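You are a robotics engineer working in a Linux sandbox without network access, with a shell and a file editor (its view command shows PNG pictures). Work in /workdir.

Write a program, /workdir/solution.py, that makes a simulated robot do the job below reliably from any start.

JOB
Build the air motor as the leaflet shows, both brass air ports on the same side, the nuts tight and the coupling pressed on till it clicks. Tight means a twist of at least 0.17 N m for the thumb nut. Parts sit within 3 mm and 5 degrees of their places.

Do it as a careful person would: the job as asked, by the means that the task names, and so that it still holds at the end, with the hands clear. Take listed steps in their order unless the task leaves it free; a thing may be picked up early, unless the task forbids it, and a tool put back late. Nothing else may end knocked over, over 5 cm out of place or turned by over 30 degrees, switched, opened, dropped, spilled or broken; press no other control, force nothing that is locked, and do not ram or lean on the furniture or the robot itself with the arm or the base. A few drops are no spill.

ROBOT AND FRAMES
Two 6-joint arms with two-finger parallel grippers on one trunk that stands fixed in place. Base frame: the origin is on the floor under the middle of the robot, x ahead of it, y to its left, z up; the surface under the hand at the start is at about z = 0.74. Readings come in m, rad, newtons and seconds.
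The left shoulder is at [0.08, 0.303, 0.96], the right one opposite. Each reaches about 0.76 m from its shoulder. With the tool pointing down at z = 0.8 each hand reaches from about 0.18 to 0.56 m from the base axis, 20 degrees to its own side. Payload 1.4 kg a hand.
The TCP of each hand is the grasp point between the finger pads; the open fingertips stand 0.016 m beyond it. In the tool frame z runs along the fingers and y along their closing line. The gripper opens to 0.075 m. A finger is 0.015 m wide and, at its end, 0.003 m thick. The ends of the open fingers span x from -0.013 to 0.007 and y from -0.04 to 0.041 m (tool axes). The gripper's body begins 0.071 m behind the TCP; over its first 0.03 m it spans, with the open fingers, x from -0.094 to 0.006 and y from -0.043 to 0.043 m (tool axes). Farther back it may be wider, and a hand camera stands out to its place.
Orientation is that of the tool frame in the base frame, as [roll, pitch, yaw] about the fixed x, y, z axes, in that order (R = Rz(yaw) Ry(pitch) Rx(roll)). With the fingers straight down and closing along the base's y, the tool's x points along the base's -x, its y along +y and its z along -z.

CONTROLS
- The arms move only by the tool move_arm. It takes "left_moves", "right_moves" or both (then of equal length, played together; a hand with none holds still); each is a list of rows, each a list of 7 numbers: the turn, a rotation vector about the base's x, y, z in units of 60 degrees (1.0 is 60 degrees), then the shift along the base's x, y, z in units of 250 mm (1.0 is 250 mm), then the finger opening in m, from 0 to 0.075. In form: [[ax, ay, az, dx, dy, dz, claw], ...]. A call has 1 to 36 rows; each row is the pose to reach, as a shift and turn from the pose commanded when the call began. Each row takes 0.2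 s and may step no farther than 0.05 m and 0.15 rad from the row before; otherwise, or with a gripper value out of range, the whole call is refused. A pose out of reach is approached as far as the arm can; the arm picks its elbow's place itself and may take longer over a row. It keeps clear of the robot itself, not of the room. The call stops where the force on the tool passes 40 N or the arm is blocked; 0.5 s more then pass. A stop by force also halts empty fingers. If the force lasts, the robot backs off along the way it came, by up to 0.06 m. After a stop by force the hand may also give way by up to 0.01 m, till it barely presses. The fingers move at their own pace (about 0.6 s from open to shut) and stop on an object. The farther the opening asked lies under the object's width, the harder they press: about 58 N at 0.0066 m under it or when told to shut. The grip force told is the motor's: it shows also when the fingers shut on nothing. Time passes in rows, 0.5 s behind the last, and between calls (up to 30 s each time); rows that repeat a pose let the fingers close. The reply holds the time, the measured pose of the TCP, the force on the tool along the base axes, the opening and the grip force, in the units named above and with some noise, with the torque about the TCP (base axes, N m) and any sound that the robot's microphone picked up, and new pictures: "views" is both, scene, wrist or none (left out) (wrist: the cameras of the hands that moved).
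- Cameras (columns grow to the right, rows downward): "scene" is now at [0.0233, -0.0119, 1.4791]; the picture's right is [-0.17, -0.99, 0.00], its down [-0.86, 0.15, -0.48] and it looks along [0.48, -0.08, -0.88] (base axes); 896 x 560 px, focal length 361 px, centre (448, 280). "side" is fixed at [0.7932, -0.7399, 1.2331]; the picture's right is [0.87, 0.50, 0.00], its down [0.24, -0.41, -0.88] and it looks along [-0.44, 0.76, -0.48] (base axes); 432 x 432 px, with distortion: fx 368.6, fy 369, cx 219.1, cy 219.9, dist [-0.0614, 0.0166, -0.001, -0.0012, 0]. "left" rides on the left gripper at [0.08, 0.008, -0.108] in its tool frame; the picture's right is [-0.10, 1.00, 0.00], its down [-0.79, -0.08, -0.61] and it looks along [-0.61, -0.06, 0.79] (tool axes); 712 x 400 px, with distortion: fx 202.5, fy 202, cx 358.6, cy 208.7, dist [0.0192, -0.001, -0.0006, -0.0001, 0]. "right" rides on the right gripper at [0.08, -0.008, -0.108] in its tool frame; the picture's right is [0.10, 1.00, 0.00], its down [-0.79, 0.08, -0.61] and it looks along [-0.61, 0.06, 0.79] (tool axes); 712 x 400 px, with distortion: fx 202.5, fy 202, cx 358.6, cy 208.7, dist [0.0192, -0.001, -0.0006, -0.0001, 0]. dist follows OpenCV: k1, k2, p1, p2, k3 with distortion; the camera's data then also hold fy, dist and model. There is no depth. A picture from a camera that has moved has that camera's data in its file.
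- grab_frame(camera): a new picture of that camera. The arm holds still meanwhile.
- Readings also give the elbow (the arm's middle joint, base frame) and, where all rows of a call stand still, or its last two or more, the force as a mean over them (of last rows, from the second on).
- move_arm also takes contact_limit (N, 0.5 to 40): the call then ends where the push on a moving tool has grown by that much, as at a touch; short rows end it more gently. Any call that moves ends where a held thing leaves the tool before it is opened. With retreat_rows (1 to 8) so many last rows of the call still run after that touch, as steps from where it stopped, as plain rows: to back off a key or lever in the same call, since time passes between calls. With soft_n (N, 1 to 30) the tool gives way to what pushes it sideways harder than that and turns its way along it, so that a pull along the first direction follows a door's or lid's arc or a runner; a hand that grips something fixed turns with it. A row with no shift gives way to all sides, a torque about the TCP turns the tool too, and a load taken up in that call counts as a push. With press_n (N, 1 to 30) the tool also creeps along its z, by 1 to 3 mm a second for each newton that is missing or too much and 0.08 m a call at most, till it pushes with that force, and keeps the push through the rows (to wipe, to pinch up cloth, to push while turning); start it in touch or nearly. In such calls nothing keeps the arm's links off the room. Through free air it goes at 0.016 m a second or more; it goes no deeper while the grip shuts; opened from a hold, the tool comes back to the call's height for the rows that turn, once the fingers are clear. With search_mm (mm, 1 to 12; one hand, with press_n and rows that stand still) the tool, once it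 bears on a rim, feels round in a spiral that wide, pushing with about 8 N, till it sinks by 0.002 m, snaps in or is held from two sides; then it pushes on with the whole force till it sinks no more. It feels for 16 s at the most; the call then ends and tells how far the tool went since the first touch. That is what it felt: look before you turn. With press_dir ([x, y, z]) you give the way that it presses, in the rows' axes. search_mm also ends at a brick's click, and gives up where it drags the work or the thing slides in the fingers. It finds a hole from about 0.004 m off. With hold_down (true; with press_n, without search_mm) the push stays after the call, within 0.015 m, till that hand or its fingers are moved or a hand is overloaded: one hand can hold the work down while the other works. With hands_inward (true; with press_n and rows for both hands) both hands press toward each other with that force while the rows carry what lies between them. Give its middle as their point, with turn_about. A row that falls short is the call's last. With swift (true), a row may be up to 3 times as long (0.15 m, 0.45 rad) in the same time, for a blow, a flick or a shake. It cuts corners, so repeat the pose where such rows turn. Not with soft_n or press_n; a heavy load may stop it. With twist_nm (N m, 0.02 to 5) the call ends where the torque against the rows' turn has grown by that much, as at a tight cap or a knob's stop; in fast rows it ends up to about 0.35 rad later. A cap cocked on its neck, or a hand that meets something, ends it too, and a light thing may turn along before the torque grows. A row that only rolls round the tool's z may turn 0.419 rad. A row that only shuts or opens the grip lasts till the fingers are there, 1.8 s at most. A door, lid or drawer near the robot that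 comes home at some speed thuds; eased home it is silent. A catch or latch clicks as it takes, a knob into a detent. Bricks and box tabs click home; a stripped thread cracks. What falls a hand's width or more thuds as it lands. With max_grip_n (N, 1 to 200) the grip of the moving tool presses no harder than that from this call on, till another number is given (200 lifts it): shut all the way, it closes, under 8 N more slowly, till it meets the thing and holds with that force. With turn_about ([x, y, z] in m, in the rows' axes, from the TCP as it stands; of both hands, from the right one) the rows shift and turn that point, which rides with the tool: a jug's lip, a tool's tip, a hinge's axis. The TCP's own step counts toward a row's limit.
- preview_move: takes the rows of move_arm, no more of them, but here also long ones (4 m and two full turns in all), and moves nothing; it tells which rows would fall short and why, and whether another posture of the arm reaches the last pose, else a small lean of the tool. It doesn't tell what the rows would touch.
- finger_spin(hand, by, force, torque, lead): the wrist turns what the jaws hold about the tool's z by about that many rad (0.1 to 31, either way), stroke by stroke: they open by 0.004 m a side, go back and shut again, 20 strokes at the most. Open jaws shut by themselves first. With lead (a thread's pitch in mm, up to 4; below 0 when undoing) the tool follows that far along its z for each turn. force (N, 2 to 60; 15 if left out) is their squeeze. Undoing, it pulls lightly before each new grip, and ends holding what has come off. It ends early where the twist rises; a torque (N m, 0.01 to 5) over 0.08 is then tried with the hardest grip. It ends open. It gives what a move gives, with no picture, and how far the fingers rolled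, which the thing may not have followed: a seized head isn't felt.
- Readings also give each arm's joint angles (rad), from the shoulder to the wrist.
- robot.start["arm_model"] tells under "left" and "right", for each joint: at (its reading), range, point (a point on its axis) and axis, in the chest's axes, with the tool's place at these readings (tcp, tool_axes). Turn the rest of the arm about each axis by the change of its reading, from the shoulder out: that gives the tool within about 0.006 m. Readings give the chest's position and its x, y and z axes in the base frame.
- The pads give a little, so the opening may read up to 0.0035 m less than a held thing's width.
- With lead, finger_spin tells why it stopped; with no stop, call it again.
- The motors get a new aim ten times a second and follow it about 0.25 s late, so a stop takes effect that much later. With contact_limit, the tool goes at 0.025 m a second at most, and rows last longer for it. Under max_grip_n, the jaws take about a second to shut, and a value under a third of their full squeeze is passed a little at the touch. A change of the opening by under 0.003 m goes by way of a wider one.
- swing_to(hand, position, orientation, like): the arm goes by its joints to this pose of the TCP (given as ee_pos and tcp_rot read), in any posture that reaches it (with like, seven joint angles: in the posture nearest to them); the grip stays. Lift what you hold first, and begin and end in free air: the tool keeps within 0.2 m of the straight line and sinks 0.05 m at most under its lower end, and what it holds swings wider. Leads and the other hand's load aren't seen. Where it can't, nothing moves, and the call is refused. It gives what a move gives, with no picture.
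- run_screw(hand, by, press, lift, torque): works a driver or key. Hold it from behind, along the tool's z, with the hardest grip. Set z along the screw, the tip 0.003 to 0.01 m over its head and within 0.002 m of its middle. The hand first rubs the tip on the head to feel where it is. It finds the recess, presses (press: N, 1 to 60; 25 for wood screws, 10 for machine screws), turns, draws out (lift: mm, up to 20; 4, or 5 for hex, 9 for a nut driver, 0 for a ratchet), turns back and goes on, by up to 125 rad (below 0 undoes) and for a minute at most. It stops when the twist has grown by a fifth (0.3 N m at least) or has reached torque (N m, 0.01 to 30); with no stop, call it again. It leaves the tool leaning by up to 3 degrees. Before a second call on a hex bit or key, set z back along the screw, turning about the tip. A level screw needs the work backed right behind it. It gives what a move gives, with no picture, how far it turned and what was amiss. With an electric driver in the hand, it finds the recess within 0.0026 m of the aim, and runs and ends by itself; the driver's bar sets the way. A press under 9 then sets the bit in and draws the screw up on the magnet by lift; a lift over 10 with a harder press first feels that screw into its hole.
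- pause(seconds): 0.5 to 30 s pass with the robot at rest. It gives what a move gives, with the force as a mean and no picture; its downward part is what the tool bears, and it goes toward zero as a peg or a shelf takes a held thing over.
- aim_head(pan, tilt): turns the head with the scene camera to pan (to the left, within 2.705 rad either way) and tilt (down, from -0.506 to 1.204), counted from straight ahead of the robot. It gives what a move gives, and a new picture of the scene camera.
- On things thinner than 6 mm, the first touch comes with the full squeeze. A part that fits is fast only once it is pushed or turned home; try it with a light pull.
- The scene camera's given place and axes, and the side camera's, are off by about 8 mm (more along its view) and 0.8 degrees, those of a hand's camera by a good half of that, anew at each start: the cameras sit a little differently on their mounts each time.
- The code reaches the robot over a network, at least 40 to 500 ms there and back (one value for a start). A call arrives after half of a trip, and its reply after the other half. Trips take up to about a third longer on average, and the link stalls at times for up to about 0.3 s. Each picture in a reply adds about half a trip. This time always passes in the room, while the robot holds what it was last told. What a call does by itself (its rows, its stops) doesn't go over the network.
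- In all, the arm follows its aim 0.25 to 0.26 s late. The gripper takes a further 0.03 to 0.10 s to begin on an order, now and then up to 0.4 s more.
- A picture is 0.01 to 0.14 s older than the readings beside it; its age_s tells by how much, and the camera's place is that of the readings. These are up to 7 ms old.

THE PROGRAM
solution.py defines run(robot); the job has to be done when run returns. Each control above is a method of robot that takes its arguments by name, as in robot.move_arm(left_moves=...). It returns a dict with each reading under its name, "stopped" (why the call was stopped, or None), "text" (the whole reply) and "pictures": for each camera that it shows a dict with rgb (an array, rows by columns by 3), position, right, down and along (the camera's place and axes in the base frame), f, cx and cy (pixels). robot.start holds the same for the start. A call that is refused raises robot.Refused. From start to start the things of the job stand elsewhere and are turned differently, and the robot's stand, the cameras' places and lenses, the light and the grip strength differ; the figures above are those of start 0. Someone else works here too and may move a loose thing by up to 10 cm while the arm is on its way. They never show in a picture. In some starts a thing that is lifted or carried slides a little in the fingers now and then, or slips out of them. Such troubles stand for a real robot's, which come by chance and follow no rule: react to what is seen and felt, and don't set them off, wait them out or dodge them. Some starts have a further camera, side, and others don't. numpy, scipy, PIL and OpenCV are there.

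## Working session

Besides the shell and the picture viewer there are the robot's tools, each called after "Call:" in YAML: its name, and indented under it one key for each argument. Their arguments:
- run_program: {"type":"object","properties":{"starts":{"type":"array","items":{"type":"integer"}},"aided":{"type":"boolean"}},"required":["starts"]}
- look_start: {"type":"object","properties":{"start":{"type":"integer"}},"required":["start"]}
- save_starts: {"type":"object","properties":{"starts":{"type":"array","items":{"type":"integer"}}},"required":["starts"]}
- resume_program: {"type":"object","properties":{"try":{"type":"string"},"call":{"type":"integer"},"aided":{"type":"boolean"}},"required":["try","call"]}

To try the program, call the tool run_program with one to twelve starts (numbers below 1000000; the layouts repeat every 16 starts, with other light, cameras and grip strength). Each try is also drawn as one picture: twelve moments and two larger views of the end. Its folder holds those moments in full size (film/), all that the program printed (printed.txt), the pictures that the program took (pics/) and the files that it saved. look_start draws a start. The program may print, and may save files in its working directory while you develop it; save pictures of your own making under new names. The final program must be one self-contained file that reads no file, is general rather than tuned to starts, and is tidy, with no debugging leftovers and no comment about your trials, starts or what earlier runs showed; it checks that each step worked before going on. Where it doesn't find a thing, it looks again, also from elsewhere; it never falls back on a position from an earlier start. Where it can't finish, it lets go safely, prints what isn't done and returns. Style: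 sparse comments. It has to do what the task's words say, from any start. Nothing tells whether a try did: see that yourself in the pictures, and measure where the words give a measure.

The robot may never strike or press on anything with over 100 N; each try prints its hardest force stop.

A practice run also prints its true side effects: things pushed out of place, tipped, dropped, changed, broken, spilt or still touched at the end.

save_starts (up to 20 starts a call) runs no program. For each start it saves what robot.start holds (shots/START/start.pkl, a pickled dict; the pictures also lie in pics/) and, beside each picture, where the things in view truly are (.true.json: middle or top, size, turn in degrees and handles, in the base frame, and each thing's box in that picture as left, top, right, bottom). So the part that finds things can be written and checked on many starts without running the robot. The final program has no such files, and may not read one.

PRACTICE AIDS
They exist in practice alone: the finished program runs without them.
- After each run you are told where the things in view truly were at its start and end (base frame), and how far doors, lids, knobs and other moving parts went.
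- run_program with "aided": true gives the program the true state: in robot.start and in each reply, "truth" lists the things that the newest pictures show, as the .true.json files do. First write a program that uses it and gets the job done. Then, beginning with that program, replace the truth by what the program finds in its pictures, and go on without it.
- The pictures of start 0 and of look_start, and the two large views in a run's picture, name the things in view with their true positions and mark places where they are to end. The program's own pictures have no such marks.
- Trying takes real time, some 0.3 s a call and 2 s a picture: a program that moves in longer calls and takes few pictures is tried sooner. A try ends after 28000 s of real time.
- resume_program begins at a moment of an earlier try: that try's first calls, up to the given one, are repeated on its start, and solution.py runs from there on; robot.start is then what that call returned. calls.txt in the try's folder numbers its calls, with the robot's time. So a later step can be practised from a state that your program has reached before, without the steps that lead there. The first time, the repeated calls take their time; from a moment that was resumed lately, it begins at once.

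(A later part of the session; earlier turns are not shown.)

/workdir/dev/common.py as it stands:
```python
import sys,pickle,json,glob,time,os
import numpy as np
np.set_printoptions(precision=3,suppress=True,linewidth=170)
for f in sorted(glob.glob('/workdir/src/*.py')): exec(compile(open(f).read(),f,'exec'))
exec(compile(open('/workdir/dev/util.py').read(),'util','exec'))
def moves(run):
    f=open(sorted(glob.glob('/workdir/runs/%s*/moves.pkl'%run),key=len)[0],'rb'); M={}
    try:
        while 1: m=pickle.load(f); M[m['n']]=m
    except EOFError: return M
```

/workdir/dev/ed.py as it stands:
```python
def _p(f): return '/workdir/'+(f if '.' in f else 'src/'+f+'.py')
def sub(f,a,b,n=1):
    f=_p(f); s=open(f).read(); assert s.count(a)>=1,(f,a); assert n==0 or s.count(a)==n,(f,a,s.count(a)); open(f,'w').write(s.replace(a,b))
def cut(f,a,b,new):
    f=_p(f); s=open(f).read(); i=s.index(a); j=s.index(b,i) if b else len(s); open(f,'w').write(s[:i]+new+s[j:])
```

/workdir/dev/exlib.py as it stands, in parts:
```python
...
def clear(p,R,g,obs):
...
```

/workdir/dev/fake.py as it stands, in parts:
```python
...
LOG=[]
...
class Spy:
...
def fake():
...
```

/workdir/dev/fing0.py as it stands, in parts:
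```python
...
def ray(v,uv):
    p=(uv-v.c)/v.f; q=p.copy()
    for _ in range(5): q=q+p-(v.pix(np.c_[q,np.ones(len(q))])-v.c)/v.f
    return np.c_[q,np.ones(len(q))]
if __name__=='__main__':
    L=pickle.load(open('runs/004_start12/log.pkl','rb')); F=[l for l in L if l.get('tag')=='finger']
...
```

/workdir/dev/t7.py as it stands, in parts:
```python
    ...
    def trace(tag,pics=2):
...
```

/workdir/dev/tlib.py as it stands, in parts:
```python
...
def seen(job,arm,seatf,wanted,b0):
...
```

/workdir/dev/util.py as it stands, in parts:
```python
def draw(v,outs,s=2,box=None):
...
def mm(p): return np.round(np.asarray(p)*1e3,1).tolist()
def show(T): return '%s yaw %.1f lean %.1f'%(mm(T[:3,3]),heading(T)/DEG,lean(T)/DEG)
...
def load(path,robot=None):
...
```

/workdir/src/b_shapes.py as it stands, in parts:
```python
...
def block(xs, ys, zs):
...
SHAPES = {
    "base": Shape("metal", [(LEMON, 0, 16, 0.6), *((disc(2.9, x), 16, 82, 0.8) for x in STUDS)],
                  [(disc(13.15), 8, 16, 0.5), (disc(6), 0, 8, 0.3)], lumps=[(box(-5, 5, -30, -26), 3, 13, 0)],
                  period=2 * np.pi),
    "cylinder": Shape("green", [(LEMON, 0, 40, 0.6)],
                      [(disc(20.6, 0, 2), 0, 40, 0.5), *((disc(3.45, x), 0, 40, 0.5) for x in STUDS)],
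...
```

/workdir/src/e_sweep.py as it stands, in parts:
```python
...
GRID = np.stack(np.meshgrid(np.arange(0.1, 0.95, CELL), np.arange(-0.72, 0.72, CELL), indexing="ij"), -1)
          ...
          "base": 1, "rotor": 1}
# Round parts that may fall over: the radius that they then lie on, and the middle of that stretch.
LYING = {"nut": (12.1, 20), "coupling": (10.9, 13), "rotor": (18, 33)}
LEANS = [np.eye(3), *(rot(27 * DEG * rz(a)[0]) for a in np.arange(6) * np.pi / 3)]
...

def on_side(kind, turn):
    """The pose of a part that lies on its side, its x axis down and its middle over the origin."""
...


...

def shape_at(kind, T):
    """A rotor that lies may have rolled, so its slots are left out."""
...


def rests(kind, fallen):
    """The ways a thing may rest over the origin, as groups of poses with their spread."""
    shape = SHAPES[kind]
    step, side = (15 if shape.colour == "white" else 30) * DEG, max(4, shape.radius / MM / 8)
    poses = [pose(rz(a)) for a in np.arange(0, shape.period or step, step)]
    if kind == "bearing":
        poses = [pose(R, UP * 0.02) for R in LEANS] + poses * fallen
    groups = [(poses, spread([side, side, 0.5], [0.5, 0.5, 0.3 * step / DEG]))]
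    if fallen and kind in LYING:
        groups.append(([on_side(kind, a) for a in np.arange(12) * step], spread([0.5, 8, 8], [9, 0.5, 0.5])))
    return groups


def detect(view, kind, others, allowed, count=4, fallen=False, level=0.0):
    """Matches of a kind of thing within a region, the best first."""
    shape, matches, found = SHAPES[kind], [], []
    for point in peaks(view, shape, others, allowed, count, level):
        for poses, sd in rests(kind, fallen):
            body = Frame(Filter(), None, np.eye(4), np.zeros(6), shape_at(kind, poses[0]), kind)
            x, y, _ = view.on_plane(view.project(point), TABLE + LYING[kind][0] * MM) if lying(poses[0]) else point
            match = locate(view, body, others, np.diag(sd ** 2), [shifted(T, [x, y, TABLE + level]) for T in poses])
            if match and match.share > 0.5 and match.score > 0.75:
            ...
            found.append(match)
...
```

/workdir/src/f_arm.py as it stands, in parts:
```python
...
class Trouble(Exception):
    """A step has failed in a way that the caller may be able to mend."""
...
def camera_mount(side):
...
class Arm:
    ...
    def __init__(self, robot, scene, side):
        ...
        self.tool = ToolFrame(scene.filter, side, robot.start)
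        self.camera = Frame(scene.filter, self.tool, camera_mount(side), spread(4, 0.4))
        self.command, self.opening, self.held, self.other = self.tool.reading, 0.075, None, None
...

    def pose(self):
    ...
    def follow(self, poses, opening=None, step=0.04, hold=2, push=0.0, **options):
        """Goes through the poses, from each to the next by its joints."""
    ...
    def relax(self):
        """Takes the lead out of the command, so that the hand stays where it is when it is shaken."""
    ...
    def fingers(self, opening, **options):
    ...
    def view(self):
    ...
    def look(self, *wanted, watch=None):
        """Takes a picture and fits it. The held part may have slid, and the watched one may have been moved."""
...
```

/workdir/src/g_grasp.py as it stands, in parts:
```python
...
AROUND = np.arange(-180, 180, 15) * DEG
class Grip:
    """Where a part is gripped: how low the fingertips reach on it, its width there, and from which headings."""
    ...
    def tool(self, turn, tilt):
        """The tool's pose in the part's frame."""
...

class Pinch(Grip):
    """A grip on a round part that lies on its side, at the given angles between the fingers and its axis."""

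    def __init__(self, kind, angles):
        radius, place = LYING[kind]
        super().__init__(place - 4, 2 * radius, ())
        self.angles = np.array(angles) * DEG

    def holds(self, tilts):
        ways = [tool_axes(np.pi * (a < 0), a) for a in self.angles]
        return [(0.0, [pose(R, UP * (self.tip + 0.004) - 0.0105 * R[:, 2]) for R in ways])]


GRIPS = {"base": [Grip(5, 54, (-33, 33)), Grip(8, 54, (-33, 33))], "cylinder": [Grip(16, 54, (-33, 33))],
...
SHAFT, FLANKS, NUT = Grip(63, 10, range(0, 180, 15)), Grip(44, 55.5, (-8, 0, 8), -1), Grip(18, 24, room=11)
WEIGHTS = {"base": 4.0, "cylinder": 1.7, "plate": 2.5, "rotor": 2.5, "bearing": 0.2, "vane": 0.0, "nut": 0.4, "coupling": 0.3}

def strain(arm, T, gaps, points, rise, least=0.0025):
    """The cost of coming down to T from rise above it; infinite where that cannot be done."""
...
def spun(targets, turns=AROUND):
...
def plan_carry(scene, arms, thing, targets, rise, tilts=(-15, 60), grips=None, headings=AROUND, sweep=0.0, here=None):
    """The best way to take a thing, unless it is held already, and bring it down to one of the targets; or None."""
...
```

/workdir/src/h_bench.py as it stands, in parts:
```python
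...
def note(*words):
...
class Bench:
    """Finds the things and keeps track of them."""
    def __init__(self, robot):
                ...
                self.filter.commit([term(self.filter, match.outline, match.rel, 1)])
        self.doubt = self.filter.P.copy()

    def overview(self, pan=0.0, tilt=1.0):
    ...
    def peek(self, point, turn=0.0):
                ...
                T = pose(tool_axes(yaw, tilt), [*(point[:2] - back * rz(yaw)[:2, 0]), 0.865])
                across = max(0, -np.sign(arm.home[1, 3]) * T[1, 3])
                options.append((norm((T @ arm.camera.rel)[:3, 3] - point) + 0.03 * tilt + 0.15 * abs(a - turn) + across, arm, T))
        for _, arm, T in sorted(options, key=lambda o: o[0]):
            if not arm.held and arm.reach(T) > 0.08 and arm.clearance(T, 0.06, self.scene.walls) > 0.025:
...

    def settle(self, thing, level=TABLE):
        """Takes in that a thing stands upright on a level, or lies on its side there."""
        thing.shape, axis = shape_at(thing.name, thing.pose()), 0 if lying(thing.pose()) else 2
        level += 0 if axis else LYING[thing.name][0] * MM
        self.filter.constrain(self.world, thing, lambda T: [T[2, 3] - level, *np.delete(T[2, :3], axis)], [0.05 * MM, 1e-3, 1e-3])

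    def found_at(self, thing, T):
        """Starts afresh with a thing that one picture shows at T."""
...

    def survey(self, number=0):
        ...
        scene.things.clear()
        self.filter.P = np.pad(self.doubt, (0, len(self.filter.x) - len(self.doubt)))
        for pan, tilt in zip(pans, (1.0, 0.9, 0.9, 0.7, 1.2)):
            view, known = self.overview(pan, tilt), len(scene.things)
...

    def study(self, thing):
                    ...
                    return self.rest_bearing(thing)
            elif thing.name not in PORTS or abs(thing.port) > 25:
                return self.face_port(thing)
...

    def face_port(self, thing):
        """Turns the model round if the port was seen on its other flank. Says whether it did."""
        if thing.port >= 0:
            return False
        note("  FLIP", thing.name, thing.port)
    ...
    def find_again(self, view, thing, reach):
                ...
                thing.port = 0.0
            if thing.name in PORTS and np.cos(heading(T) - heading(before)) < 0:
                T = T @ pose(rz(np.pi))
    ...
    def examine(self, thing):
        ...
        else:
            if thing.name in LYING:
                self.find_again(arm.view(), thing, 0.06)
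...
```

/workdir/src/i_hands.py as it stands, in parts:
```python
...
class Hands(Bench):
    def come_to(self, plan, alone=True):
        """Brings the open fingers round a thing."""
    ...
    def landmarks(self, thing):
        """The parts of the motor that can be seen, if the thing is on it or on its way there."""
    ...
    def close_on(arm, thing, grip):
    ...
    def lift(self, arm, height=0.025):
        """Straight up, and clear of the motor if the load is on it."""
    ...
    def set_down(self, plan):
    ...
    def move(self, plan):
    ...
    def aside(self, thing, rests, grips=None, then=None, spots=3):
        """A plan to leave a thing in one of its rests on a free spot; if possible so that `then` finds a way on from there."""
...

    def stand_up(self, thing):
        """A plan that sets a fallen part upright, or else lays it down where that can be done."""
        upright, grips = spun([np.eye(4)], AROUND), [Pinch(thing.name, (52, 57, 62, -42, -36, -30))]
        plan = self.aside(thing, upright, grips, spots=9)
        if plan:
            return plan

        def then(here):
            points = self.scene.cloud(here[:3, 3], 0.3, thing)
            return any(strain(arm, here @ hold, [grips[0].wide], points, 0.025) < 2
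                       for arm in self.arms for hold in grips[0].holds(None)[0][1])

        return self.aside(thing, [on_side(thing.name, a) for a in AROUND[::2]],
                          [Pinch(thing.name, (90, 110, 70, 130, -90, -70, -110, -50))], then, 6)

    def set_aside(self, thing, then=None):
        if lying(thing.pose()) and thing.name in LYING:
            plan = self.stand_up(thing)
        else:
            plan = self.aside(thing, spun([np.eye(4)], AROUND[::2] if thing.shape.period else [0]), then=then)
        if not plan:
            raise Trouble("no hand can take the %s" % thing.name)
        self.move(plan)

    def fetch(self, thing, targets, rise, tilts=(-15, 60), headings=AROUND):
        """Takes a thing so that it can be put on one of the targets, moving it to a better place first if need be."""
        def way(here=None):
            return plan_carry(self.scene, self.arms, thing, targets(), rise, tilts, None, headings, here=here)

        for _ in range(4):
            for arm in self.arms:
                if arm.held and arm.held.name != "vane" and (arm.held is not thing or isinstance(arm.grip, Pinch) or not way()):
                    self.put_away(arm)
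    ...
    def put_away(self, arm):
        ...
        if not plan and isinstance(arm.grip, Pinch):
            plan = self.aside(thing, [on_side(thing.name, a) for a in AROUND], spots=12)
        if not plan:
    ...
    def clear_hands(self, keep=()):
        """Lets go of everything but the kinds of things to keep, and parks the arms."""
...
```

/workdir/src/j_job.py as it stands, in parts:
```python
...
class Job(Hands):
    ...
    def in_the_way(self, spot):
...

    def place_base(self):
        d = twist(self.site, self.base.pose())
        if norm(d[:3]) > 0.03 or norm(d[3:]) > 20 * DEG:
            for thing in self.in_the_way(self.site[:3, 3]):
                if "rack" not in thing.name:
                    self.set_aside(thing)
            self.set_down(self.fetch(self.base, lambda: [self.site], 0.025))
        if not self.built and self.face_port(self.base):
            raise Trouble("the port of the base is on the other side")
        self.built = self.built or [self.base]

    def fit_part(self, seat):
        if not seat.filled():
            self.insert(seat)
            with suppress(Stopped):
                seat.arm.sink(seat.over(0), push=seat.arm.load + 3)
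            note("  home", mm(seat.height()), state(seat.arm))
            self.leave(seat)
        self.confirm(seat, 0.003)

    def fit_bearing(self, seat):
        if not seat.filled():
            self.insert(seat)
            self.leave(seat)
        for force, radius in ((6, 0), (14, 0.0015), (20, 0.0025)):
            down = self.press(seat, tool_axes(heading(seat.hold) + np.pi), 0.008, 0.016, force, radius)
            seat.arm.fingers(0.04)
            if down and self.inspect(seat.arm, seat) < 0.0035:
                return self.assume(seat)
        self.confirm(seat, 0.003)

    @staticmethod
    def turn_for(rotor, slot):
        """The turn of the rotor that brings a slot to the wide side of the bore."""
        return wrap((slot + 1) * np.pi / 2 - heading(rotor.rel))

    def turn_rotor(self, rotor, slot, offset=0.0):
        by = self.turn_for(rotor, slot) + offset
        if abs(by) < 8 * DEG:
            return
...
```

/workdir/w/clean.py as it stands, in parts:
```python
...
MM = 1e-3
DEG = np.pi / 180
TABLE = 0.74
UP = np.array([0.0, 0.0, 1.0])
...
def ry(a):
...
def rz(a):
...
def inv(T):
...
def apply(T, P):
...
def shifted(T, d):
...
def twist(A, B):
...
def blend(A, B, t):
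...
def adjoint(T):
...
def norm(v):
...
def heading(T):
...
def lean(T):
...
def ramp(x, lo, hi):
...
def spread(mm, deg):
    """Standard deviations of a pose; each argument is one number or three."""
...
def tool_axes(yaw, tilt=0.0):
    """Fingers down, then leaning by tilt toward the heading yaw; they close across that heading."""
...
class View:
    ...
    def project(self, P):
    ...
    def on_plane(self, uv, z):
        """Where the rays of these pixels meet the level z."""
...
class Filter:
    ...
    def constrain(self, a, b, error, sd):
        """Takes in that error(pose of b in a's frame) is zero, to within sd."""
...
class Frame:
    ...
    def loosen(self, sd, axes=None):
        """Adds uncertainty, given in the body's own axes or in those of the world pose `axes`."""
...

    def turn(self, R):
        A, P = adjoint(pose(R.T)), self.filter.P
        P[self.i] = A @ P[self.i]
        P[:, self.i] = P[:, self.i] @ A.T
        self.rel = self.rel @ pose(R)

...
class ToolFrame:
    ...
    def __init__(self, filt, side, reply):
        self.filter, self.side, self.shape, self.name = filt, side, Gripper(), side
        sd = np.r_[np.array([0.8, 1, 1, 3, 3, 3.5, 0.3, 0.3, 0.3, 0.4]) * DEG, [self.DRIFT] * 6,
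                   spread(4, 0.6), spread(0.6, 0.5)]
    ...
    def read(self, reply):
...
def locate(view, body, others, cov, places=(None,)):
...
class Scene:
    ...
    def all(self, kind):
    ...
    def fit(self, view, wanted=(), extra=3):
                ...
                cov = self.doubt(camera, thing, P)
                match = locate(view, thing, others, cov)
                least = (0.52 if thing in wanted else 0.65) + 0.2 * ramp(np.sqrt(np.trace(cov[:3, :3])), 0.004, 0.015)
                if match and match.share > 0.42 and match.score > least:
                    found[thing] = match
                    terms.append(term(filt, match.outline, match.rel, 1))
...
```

```bash
cd /workdir && rm -rf src_037 && cp -r src src_037 && cat > /tmp/e1.py <<'E'
exec(open('/workdir/dev/ed.py').read())
cut('e_sweep','# Round parts that may fall over','LEANS =','''# The ways in which parts may lie after a fall: which way is then down, in their own axes.
FALLS = {"nut": [(1, 0, 0), (0.939, 0, -0.344), (0, 0, 1)], "coupling": [(1, 0, 0)], "rotor": [(1, 0, 0)],
         "cylinder": block((0.594, -0.594), (0.805, -0.805), [0])}
''')
cut('e_sweep','def on_side(','def shape_at','''def resting(kind, down, turn=0.0):
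    """The pose of a part that rests on the level zero, with its middle over the origin."""
    shape = SHAPES[kind]
    R = rz(turn) @ ry(np.arccos(-down[2])) @ rz(-np.arctan2(down[1], down[0]))
    return pose(R, [*-(R @ shape.middle)[:2], -(np.vstack(shape.blobs) @ R[2]).min()])


def way_down(thing):
    """Of the ways in which a thing can rest, the one that it is nearest to."""
    return min(np.array([-UP, *FALLS.get(thing.name, ())]), key=lambda down: thing.pose()[2, :3] @ down)


def lying(T):
    return lean(T) > 50 * DEG


''')
cut('e_sweep','def rests(','def detect','''def rests(kind, fallen):
    """The ways a thing may rest over the origin, as groups of poses with their covariance."""
    shape = SHAPES[kind]
    step, side = (15 if shape.colour == "white" else 30) * DEG, max(4, shape.radius / MM / 8)
    poses = [pose(rz(a)) for a in np.arange(0, shape.period or step, step)]
    if kind == "bearing":
        poses = [pose(R, UP * 0.02) for R in LEANS] + poses * fallen
    yield poses, np.diag(spread([side, side, 0.5], [0.5, 0.5, 0.3 * step / DEG]) ** 2)
    for down in (d for d in FALLS.get(kind, ()) if fallen and d[0] >= 0):
        poses = [resting(kind, down, a) for a in np.arange(12 if down[0] else 1) * step]
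        A = adjoint(inv(poses[0]))
        yield poses, A @ np.diag(spread([8, 8, 0.5], [0.5, 0.5, 9]) ** 2) @ A.T


''')
sub('e_sweep','''        for poses, sd in rests(kind, fallen):''','''        for poses, cov in rests(kind, fallen):''')
sub('e_sweep','''            x, y, _ = view.on_plane(view.project(point), TABLE + LYING[kind][0] * MM) if lying(poses[0]) else point
            match = locate(view, body, others, np.diag(sd ** 2), [''','''            height = TABLE + apply(poses[0], shape.middle)[2]
            x, y, _ = view.on_plane(view.project(point), height) if lying(poses[0]) else point
            match = locate(view, body, others, cov, [''')
cut('g_grasp','class Pinch','GRIPS =','''class Pinch(Grip):
    """A grip on a fallen part, at a place on its axis and at the given angles between the fingers and that axis."""

    def __init__(self, place, width, turns, angles):
        super().__init__(place - 4, width, turns)
        self.angles = np.array(angles) * DEG

    def holds(self, tilts):
        ways = [tool_axes(turn + np.pi * (a < 0), a) for turn in self.turns for a in self.angles]
        return [(0.0, [pose(R, UP * (self.tip + 0.004) - 0.0105 * R[:, 2]) for R in ways])]


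''')
sub('g_grasp','''WEIGHTS = {''','''PINCHES = {"nut": (20, 24, [0]), "coupling": (13, 22, [0]), "rotor": (33, 36, [0]), "cylinder": (25, 54, [-34, 34])}
SHANK = Pinch(5, 14, [0], (-124, -130, -136, 138, 143))
WEIGHTS = {''')
sub('d_filter','''    def turn(self, R):
        A, P = adjoint(pose(R.T)), self.filter.P
''','''    def turn(self, R, about=np.zeros(3)):
        T, P = pose(R, about - R @ about), self.filter.P
        A = adjoint(inv(T))
''')
sub('d_filter','self.rel = self.rel @ pose(R)','self.rel = self.rel @ T')
cut('h_bench','    def settle(','    def found_at','''    def settle(self, thing, level=TABLE):
        """Takes in that a thing stands or lies on a level."""
        thing.shape, down = shape_at(thing.name, thing.pose()), way_down(thing)
        level += resting(thing.name, down)[2, 3]
        self.filter.constrain(self.world, thing, lambda T: [T[2, 3] - level, *T[:2, :3] @ down], [0.05 * MM, 1e-3, 1e-3])

''')
sub('h_bench','''            elif thing.name not in PORTS or abs(thing.port) > 25:''','''            elif thing.name not in PORTS or abs(thing.port) > 25 or lying(thing.pose()):''')
sub('h_bench','''        if thing.port >= 0:
''','''        if thing.port >= 0 or lying(thing.pose()):
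''')
sub('h_bench','''            if thing.name in PORTS and np.cos(''','''            if thing.name in PORTS and not lying(T) and np.cos(''')
sub('h_bench','if thing.name in LYING:','if thing.name in FALLS:')
cut('i_hands','    def stand_up(','    def fetch','''    def stand_up(self, thing):
        """A plan that sets a fallen part upright, or else lays it down where that can be done."""
        kind, down = thing.name, way_down(thing)
        steep = Pinch(*PINCHES[kind], (46, 52, 57, 62, -42, -36, -30))
        flat = Pinch(*PINCHES[kind], (90, 110, 70, 130, -90, -70, -110, -50))
        sides = [resting(kind, down if down[1] else (1, 0, 0), a) for a in AROUND[::2]]

        def then(here):
            points = self.scene.cloud(here[:3, 3], 0.3, thing)
            return any(strain(arm, here @ hold, [steep.wide], points, 0.025) < 2
                       for arm in self.arms for hold in steep.holds(None)[0][1])

        # A nut on its head may be taken from any side, and the cylinder may stand on either end.
        for R in [rz(np.pi / 3)] * 6 if down[2] > 0 else [ry(np.pi)] * 2 if kind == "cylinder" else [np.eye(3)]:
            thing.turn(R, thing.shape.middle)
            plan = self.aside(thing, sides, [SHANK], then) if down[2] > 0 \\
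                else self.aside(thing, spun([np.eye(4)]), [steep], spots=9)
            if plan:
                return plan
        return self.aside(thing, sides, [flat], then, 6)

    def set_aside(self, thing, then=None):
        if lying(thing.pose()) and thing.name in FALLS:
            plan = self.stand_up(thing)
        else:
            plan = self.aside(thing, spun([np.eye(4)], AROUND[::2] if thing.shape.period else [0]), then=then)
        if not plan:
            raise Trouble("no hand can take the %s" % thing.name)
        self.move(plan)

''')
sub('i_hands','''            plan = self.aside(thing, [on_side(thing.name, a) for a in AROUND], spots=12)''','''            down = min(FALLS[thing.name], key=lambda d: abs(d[2]) - d @ thing.rel[2, :3])
            plan = self.aside(thing, [resting(thing.name, down, a) for a in AROUND], spots=12)''')
sub('i_hands','''        for _ in range(4):
            for arm in self.arms:
                if arm.held and''','''        for _ in range(5):
            for arm in self.arms:
                if arm.held and''')
# survey hardening
sub('f_arm','camera_mount(side), spread(4, 0.4))','camera_mount(side), spread([4, 4, 6], 0.4))')
sub('e_scene','[0.8, 1, 1, 3, 3, 3.5, 0.3','[0.8, 1, 1, 3.5, 3, 3.5, 0.3')
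sub('e_scene','''                match = locate(view, thing, others, cov)
                least = (0.52 if thing in wanted else 0.65) + 0.2 * ramp(np.sqrt(np.trace(cov[:3, :3])), 0.004, 0.015)
                if match and match.share > 0.42 and match.score > least:
''','''                lost = ramp(np.sqrt(np.trace(cov[:3, :3])), 0.004, 0.015)
                if thing.name == "vane" and lost > 0.6 and thing not in wanted:
                    continue
                match = locate(view, thing, others, cov * (1 + lost ** 2))
                if match and match.share > 0.42 and match.score > (0.52 if thing in wanted else 0.65) + 0.2 * lost:
''')
sub('h_bench','''        self.doubt = self.filter.P.copy()
''','''        self.doubt, self.errors = self.filter.P.copy(), [arm.tool.errors.copy() for arm in self.arms]
''')
sub('h_bench','''len(self.filter.x) - len(self.doubt)))
''','''len(self.filter.x) - len(self.doubt))) * (1 + 0.5 * number)
        for arm, errors in zip(self.arms, self.errors):
            arm.tool.errors = errors.copy()
''')
sub('h_bench','''                across = max(0, -np.sign(arm.home[1, 3]) * T[1, 3])
                options.append((norm((T @ arm.camera.rel)[:3, 3] - point) + 0.03 * tilt + 0.15 * abs(a - turn) + across, arm, T))
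''','''                seen, across = apply(inv(T @ arm.camera.rel), point), max(0, -np.sign(arm.home[1, 3]) * T[1, 3])
                rim = max(0, -seen[1] / seen[2] - 0.55)
                options.append((norm(seen) + 0.03 * tilt + 0.15 * abs(a - turn) + 0.25 * rim + across, arm, T))
''')
# sliding the motor back
cut('j_job','    def place_base(','    def fit_part','''    def place_base(self):
        d, tall = twist(self.site, self.base.pose()), any(t.name == "nut" for t in self.built)
        if norm(d[:3]) > 0.03 or norm(d[3:]) > 20 * DEG:
            for spot in np.linspace(self.site[:3, 3], self.base.pose()[:3, 3], 4 if tall else 1):
                for thing in self.in_the_way(spot):
                    if "rack" not in thing.name:
                        self.set_aside(thing)
            if tall:
                self.slide_motor()
            else:
                self.set_down(self.fetch(self.base, lambda: [self.site], 0.025))
        if not self.built and self.face_port(self.base):
            raise Trouble("the port of the base is on the other side")
        self.built = self.built or [self.base]

    def slide_motor(self):
        """With nuts on it the motor is too tall to be lifted by its base, so it is slid back, or else left where it is."""
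        base, start = self.base, self.base.pose()
        plan = plan_carry(self.scene, self.arms, base, [self.site], 0.025, (-15, 64), [Grip(36, 54, (-33, 33)), FLANKS])
        if not plan:
            return
        arm = plan.arm
        note("SLIDE", arm.side, show(start), show(start @ plan.hold))
        self.come_to(plan)
        self.close_on(arm, base, plan.grip)
        hold = inv(base.pose()) @ arm.pose()
        try:
            arm.follow([blend(start, self.site, t) @ hold for t in np.linspace(0, 1, 12)[1:]], step=0.01)
        finally:
            T = arm.pose() @ inv(hold)
            base.rel = pose(rz(heading(T)), [*T[:2, 3], TABLE])
            base.loosen(spread([3, 3, 0], [0, 0, 4]))
        arm.relax()
        arm.fingers(plan.grip.wide)
        self.lift(arm)
        arm.look(*self.landmarks(base), watch=base)
        self.clear_hands()

''')
E
python3 /tmp/e1.py && grep -n "LYING\|on_side" src/*.py; ls runs/037_start36/*.pkl runs/037_start45/*.pkl | tr '\n' ' '
```

```text
runs/037_start36/ck117.pkl runs/037_start36/ck130.pkl runs/037_start36/ck142.pkl runs/037_start36/ck153.pkl runs/037_start36/ck164.pkl runs/037_start36/ck175.pkl runs/037_start36/ck186.pkl runs/037_start36/ck29.pkl runs/037_start36/ck48.pkl runs/037_start36/ck82.pkl runs/037_start36/moves.pkl runs/037_start36/v0032.pkl runs/037_start36/v0035.pkl runs/037_start36/v0039.pkl runs/037_start36/v0042.pkl runs/037_start36/v0046.pkl runs/037_start36/v0117.pkl runs/037_start36/v0119.pkl runs/037_start36/v0122.pkl runs/037_start36/v0126.pkl runs/037_start36/v0129.pkl runs/037_start36/v0133.pkl runs/037_start36/v0136.pkl runs/037_start36/v0138.pkl runs/037_start36/v0140.pkl runs/037_start36/v0142.pkl runs/037_start36/v0144.pkl runs/037_start36/v0147.pkl runs/037_start36/v0149.pkl runs/037_start36/v0151.pkl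 runs/037_start36/v0153.pkl runs/037_start36/v0155.pkl runs/037_start36/v0158.pkl runs/037_start36/v0160.pkl runs/037_start36/v0162.pkl runs/037_start36/v0164.pkl runs/037_start36/v0166.pkl runs/037_start36/v0169.pkl runs/037_start36/v0171.pkl runs/037_start36/v0173.pkl runs/037_start36/v0175.pkl runs/037_start36/v0177.pkl runs/037_start36/v0180.pkl runs/037_start36/v0182.pkl runs/037_start36/v0184.pkl runs/037_start36/v0186.pkl runs/037_start45/ck119.pkl runs/037_start45/ck166.pkl runs/037_start45/ck194.pkl runs/037_start45/ck238.pkl runs/037_start45/ck282.pkl runs/037_start45/ck29.pkl runs/037_start45/ck326.pkl runs/037_start45/ck342.pkl runs/037_start45/ck357.pkl runs/037_start45/ck388.pkl runs/037_start45/ck428.pkl runs/037_start45/ck462.pkl runs/037_start45/ck488.pkl runs/037_start45/ck52.pkl runs/037_start45/ck571.pkl runs/037_start45/ck647.pkl runs/037_start45/ck648.pkl runs/037_start45/ck649.pkl runs/037_start45/ck650.pkl runs/037_start45/ck651.pkl runs/037_start45/ck652.pkl runs/037_start45/ck87.pkl runs/037_start45/moves.pkl runs/037_start45/v0610.pkl runs/037_start45/v0617.pkl runs/037_start45/v0624.pkl runs/037_start45/v0631.pkl runs/037_start45/v0638.pkl runs/037_start45/v0648.pkl runs/037_start45/v0649.pkl runs/037_start45/v0650.pkl runs/037_start45/v0651.pkl runs/037_start45/v0652.pkl 
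```

```bash
cd /workdir && sed -n '/ 130 /,/ 142 .*TROUBLE/p' runs/037_start36/dev.log | cut -c1-220; tail -1 runs/037_start36/truth.jsonl | cut -c1-600; cat > dev/t_lie.py <<'E'
exec(open('/workdir/dev/common.py').read())
run,ck,kind=sys.argv[1:4]
job=load('/workdir/runs/%s/ck%s.pkl'%(run,ck)); ims=[]
for n in map(int,sys.argv[4:]):
    sc,view,wanted,kw=load('/workdir/runs/%s/v%04d.pkl'%(run,n))
    th=wanted[0] if len(wanted)==1 and wanted[0].name==kind else sc.all(kind)[0]; others=[t for t in sc.things if t is not th]+sc.tools
    region=job.top*(norm(GRID-apply(th.pose(),th.shape.middle)[:2])<0.25); t0=time.time()
    ms=detect(view,kind,others,region,4,True)
    print(n,'%.1fs'%(time.time()-t0),[(mm(apply(m.place,th.shape.middle)),np.round(-m.place[2,:3],2),round(m.share,2),round(m.score,2)) for m in ms])
    if ms:
        m=ms[0]; c=view.project(apply(m.place,th.shape.middle)).astype(int); x,y=np.clip(c-55,0,view.size-110); b=(x,y,x+110,y+110)
        ims.append(np.vstack([draw(view,[],4,b),draw(view,[(m.outline,m.rel)],4,b)]))
cv2.imwrite('/workdir/w/a.png',np.hstack(ims))
E
python3 dev/t_lie.py 037_start36 130 cylinder 133 136 138 140
```

```text
 130  298.4   <move_arm> ['stopped in row 8 (left hand): the held thing left the tool; the commanded pose is now the measured one']
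 130  298.4 TROUBLE Trouble('the cylinder slipped out of the fingers') 
 130  298.4 CHECKPOINT 130 trouble
 133  305.7   look h 1.6s plat* 0.91/0.86/0 bear* 0.82/0.53/0 bear 0.78/0.58/1 base* 0.90/0.61/2 nut* 0.85/0.65/0 coup* 0.88/0.48/0 nut* 0.84/0.78/0 roto* 0.86/0.38/0 vane 0.80/0.33/0 bear 0.89/0.66/0 vane* 0.86/0.39/0 v
 136  318.1   look l 1.9s coup 0.86/0.62/4 nut 0.91/0.78/1 base 0.79/0.53/3 roto 0.78/0.40/2 bear 0.68/0.42/1 MISS cylinder | dcyl [0.5, -1.9, -0.5, -0.3, -0.1, 0.0] Ecy[42.0, -26.8, 107.6] z-21-73 t90 y-22
 138  325.9   look l 0.7s plat 0.81/0.94/3 bear 0.46/0.56/0 base 0.82/0.64/2 MISS cylinder | dcyl [-0.6, 1.1, 0.3, 0.1, -0.0, 0.3] Ecy[42.0, -26.8, 107.5] z-21-73 t90 y-22
 138  325.9 PICK cylinder left 0.97 [364.5, 146.6, 885.5] yaw 70.2 lean 179.6 [343.3, 3.8, 788.0] yaw -122.5 lean 179.9
 140  335.5   look l 0.4s bear 0.69/0.54/0 nut 0.85/0.57/2 base 0.81/0.63/0 MISS cylinder | dcyl [-0.5, -0.9, 0.5, -0.1, 0.0, -0.1] Ecy[42.0, -26.9, 107.5] z-21-73 t90 y-22
 142  338.2   look l 1.5s bear 0.69/0.54/0 nut 0.87/0.58/0 base 0.82/0.63/0 MISS cylinder | dcyl [-0.0, -0.0, 0.1, -0.0, -0.0, -0.0] Ecy[42.0, -26.9, 107.5] z-21-73 t90 y-22
 142  338.2 TROUBLE Trouble('the cylinder is not where it was') 
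[186, 492.9, [["base", [0.348, 0.011, 0.781], 91.0, 0, [0.74, 0.822]], ["cylinder", [0.321, 0.173, 0.766], -55.0, 90, [0.719, 0.813]], ["rotor", [0.381, 0.283, 0.779], 139.0, 0, [0.74, 0.817]], ["plate", [0.427, -0.051, 0.747], -164.0, 0, [0.74, 0.754]], ["bearing", [0.525, 0.194, 0.77], -98.0, 0, [0.766, 0.774]], ["bearing", [0.347, 0.011, 0.752], -134.0, 0, [0.748, 0.756]], ["vane", [0.52, -0.15, 0.765], 0.0, 0, [0.746, 0.785]], ["vane", [0.52, -0.19, 0.765], 0.0, 0, [0.746, 0.785]], ["vane", [0.52, -0.23, 0.765], 0.0, 0, [0.746, 0.785]], ["vane", [0.52, -0.27, 0.765], 0.0, 0, [0.746, 0.785]
133 1.4s [([317.1, 167.6, 767.0], array([ 0.6, -0.8,  0. ]), np.float64(0.9), np.float64(1.31))]
136 1.0s [([314.2, 165.9, 766.8], array([ 0.6, -0.8,  0. ]), np.float64(0.93), np.float64(1.37))]
138 0.9s [([317.7, 168.3, 766.9], array([ 0.6, -0.8, -0. ]), np.float64(0.74), np.float64(1.16))]
140 0.8s [([314.8, 167.4, 767.0], array([ 0.6 , -0.8 , -0.01]), np.float64(0.84), np.float64(1.26))]
```

View /workdir/w/a.png

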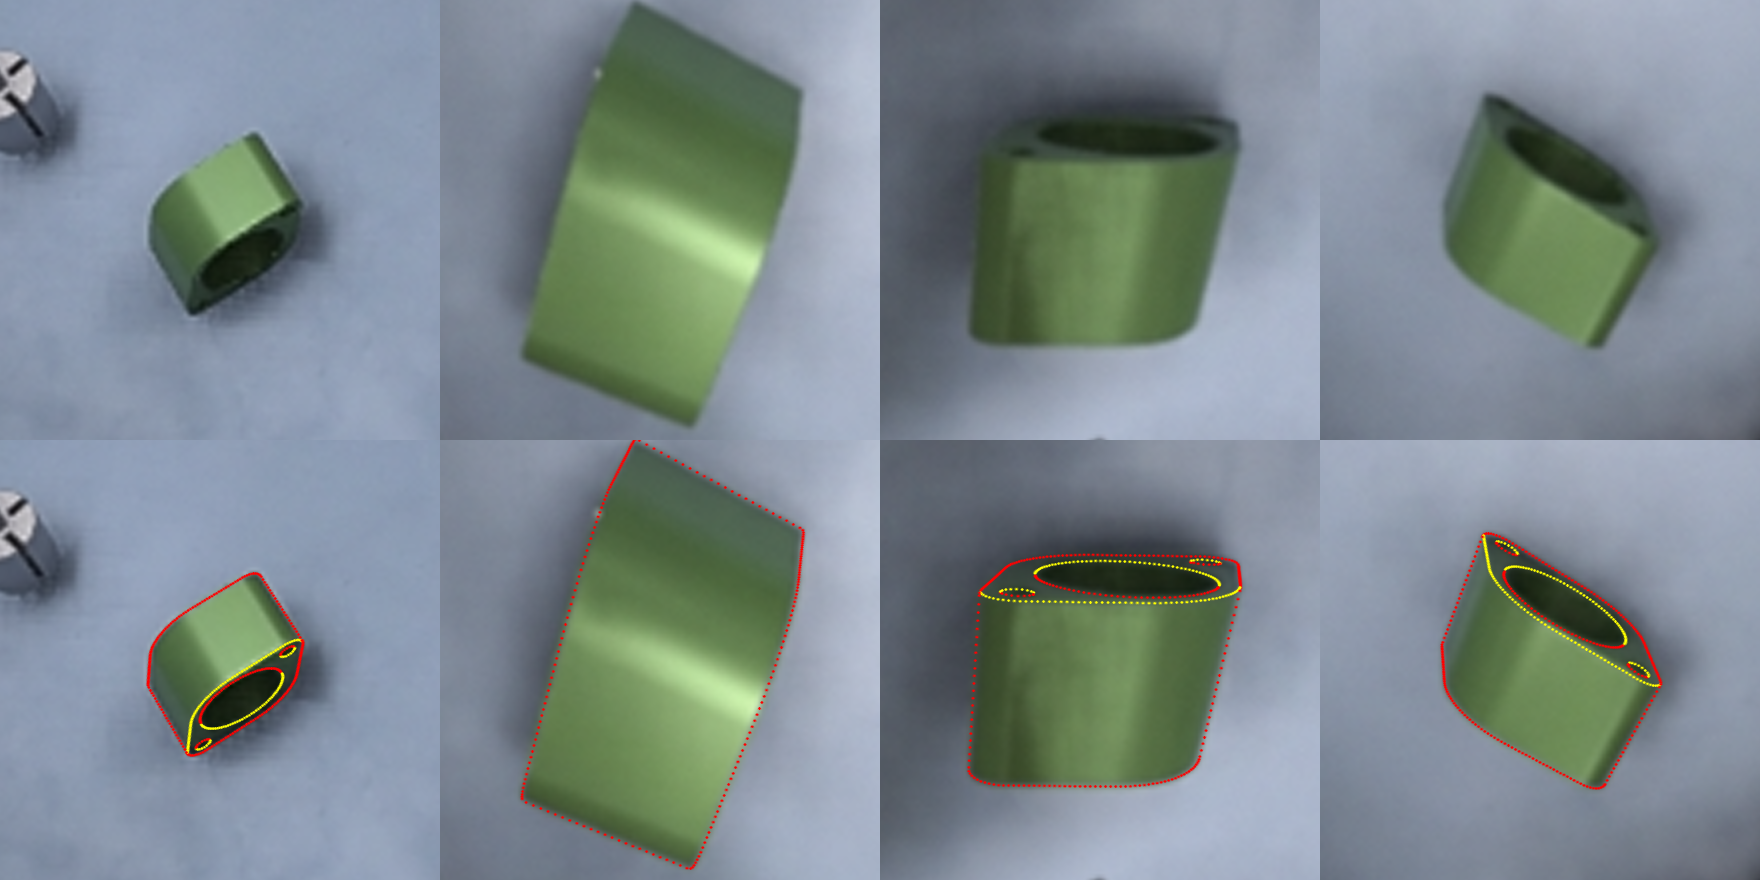

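```bash
cd /workdir && cat > dev/t_fall.py <<'E'
# t_fall.py kind downindex n seed: can the fallen part be stood up and fetched?
src=open('/workdir/dev/fake.py').read().split("if __name__")[0]; exec(src)
kind,k,n,seed=sys.argv[1],int(sys.argv[2]),int(sys.argv[3]),int(sys.argv[4])
Bench.examine=lambda s,t:None
rng=np.random.default_rng(seed); cks=[c for c in sorted(glob.glob('/workdir/runs/037_*/ck*.pkl')) if 45<int(c.split('ck')[-1][:-4])<100]
for i in range(n):
    ck=cks[rng.integers(len(cks))]; job=load(ck,Spy()); R=job.robot; R.job=job; R.r={}; job.holding=False
    if any(a.held for a in job.arms): continue
    for a in job.arms: R.r.update({k:v for k,v in a.reply.items() if k.startswith(a.side)})
    th=job.scene.all(kind)[0]
    while 1:
        p=np.array([rng.uniform(0.25,0.55),rng.uniform(-0.35,0.35),TABLE]); P=job.scene.cloud(p,0.3,th)
        if not len(P) or norm(P[:,:2]-p[:2]).min()>th.shape.span+0.005: break
    a=rng.uniform(-np.pi,np.pi); job.found_at(th,shifted(resting(kind,FALLS[kind][k],a),p))
    LOG.clear(); t0=time.time(); res='ok'
    try:
        job.clear_hands()
        for m in range(4):
            if not lying(th.pose()): break
            job.set_aside(th)
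        else: res='LOOP'
    except Trouble as e: res='FAILED %r'%e
    print(ck[-22:],kind,mm(p[:2]),'%.0f'%(a/DEG),res,'%.0fs'%(time.time()-t0),[' '.join(l.split()[2:4]) for l in LOG if l.startswith('PICK')],flush=True)
E
(python3 dev/t_fall.py cylinder 1 14 0; python3 dev/t_fall.py rotor 0 10 0) > w/f1.txt 2>&1 & (python3 dev/t_fall.py nut 2 8 1;python3 dev/t_fall.py nut 1 8 2; python3 dev/t_fall.py cylinder 0 6 3 ) > w/f2.txt 2>&1; wait; cat w/f1.txt w/f2.txt
```

```text
s/037_start45/ck52.pkl cylinder [330.9, -321.3] -174 ok 1s ['right 0.94']
s/037_start42/ck82.pkl cylinder [494.8, -348.1] 129 ok 1s ['right 0.61']
s/037_start41/ck94.pkl cylinder [549.2, 336.6] 67 ok 1s ['left 0.88']
s/037_start32/ck57.pkl cylinder [445.1, 131.9] -40 ok 2s ['left 0.57']
s/037_start45/ck87.pkl cylinder [466.4, 17.7] -68 ok 2s ['left 0.62']
s/037_start33/ck61.pkl cylinder [318.1, 86.2] -150 ok 2s ['left 1.01']
s/037_start38/ck66.pkl cylinder [350.8, -244.8] -18 ok 1s ['right 1.14']
s/037_start45/ck52.pkl cylinder [265.6, -66.8] -109 ok 2s ['left 1.18']
s/037_start46/ck53.pkl cylinder [536.4, -0.1] -27 ok 1s ['right 0.79']
s/037_start46/ck53.pkl cylinder [388.0, 180.4] -1 ok 1s ['left 0.71']
s/037_start42/ck82.pkl cylinder [374.4, 164.1] 76 ok 2s ['left 2.04']
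s/037_start46/ck53.pkl cylinder [284.5, 160.3] 154 ok 1s ['left 1.00']
s/037_start46/ck53.pkl cylinder [540.4, -339.7] 131 ok 5s ['right 0.68', 'right 3.60']
s/037_start45/ck52.pkl rotor [330.9, -321.3] -174 ok 2s ['right 0.39', 'right 0.59']
s/037_start42/ck82.pkl rotor [494.0, 288.9] 38 ok 2s ['left 0.68', 'left 1.95']
s/037_start46/ck94.pkl rotor [413.1, 304.6] 114 ok 1s ['left 0.63']
s/037_start44/ck53.pkl rotor [250.8, 250.2] -168 ok 3s ['left 0.49', 'left 0.81']
s/037_start44/ck87.pkl rotor [302.7, 254.2] 15 ok 1s ['left 0.65']
s/037_start44/ck53.pkl rotor [258.5, -263.0] 61 ok 1s ['right 0.77']
s/037_start41/ck94.pkl rotor [549.2, 336.6] 67 ok 2s ['left 0.47', 'left 0.87']
s/037_start42/ck82.pkl rotor [366.7, -255.4] 80 ok 1s ['right 0.60']
s/037_start45/ck52.pkl rotor [437.0, -291.2] 120 ok 2s ['right 0.76']
s/037_start41/ck94.pkl rotor [385.1, 207.4] -97 ok 1s ['left 0.77']
s/037_start40/ck96.pkl nut [377.0, 229.4] -33 ok 3s ['left 0.77', 'left 1.36']
s/037_start41/ck52.pkl nut [414.9, -330.7] 91 ok 3s ['right 2.31', 'left 2.68']
s/037_start45/ck52.pkl nut [348.9, 201.9] -71 ok 6s ['left 1.06', 'left 0.45', 'right 1.01']
s/037_start41/ck94.pkl nut [328.7, 175.3] -79 ok 3s ['left 0.92', 'left 0.92']
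s/037_start41/ck52.pkl nut [544.2, 323.2] 81 ok 3s ['left 0.94', 'left 0.92']
s/037_start41/ck52.pkl nut [412.4, -156.2] -122 ok 3s ['left 2.42', 'right 0.96']
s/037_start36/ck82.pkl nut [437.0, 193.7] 41 ok 2s ['left 1.75', 'left 0.94']
s/037_start46/ck94.pkl nut [525.2, -322.3] 10 ok 3s ['right 0.83', 'left 1.67']
s/037_start45/ck52.pkl nut [339.5, 220.0] -147 ok 1s ['left 0.90']
s/037_start36/ck48.pkl nut [430.0, 160.0] -112 ok 3s ['left 0.88', 'left 1.54']
s/037_start45/ck87.pkl nut [332.5, 110.2] 22 ok 2s ['left 0.50']
s/037_start36/ck48.pkl nut [367.5, -218.9] -55 ok 1s ['right 0.80']
s/037_start33/ck84.pkl nut [403.3, 273.8] 99 ok 2s ['left 0.69']
s/037_start46/ck94.pkl nut [527.3, -20.4] 70 LOOP 5s ['right 0.51', 'right 0.36', 'right 0.35', 'right 0.35']
s/037_start36/ck82.pkl nut [282.2, -276.8] -107 ok 1s ['right 0.70']
s/037_start45/ck52.pkl cylinder [424.6, -284.1] -24 ok 1s ['right 0.72']
s/037_start42/ck82.pkl cylinder [297.9, 164.2] -139 ok 1s ['left 1.10']
s/037_start41/ck52.pkl cylinder [471.4, 319.4] -78 ok 1s ['left 0.88']
s/037_start36/ck82.pkl cylinder [250.4, 331.4] -73 ok 1s ['left 1.13']
s/037_start42/ck82.pkl cylinder [344.2, 274.2] 31 ok 1s ['left 1.38']
```

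```bash
cd /workdir && sed -i "s/^    print(ck\[-22:\]/    if res!='ok': print('\\\\n'.join(l for l in LOG if l.startswith('PICK')),[(t.name,mm(t.pose()[:2,3])) for t in job.scene.things],job.free_spots(th,-1)[:9])\n    print(ck[-22:]/" dev/t_fall.py && python3 dev/t_fall.py nut 1 8 2
```

```text
s/037_start45/ck52.pkl nut [339.5, 220.0] -147 ok 1s ['left 0.90']
s/037_start36/ck48.pkl nut [430.0, 160.0] -112 ok 3s ['left 0.88', 'left 1.54']
s/037_start45/ck87.pkl nut [332.5, 110.2] 22 ok 1s ['left 0.50']
s/037_start36/ck48.pkl nut [367.5, -218.9] -55 ok 1s ['right 0.80']
s/037_start33/ck84.pkl nut [403.3, 273.8] 99 ok 1s ['left 0.69']
PICK nut right 0.51 [524.9, -26.8, 761.2] yaw -110.2 lean 139.9 [356.8, -201.8, 761.8] yaw -150.0 lean 160.0
PICK nut right 0.36 [355.4, -202.5, 762.4] yaw -150.0 lean 180.0 [359.9, -200.0, 762.4] yaw -150.0 lean 180.0
PICK nut right 0.35 [359.4, -200.2, 762.4] yaw -150.0 lean 180.0 [359.9, -200.0, 762.4] yaw -150.0 lean 180.0
PICK nut right 0.35 [359.5, -200.2, 762.4] yaw -150.0 lean 180.0 [359.9, -200.0, 762.4] yaw -150.0 lean 180.0 [('cylinder', [320.5, 196.7]), ('plate', [342.6, 79.5]), ('nut', [342.1, -210.2]), ('nut', [452.3, -181.5]), ('coupling', [613.7, 253.4]), ('bearing', [521.5, 245.1]), ('bearing', [339.6, -18.6]), ('bearing rack', [521.5, 250.2]), ('vane rack', [519.7, -160.6]), ('base', [339.6, -18.6]), ('rotor', [423.0, 268.6]), ('vane', [520.3, -220.9]), ('vane', [519.9, -180.5]), ('vane', [519.6, -140.5]), ('vane', [519.1, -100.4])] [array([ 0.36, -0.2 ,  0.74]), array([ 0.32, -0.24,  0.74]), array([ 0.32, -0.16,  0.74]), array([ 0.38, -0.26,  0.74]), array([ 0.28, -0.2 ,  0.74]), array([ 0.34, -0.3 ,  0.74]), array([ 0.28, -0.28,  0.74]), array([ 0.42, -0.3 ,  0.74]), array([ 0.38, -0.34,  0.74])]
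s/037_start46/ck94.pkl nut [527.3, -20.4] 70 LOOP 4s ['right 0.51', 'right 0.36', 'right 0.35', 'right 0.35']
s/037_start36/ck82.pkl nut [282.2, -276.8] -107 ok 1s ['right 0.70']
```

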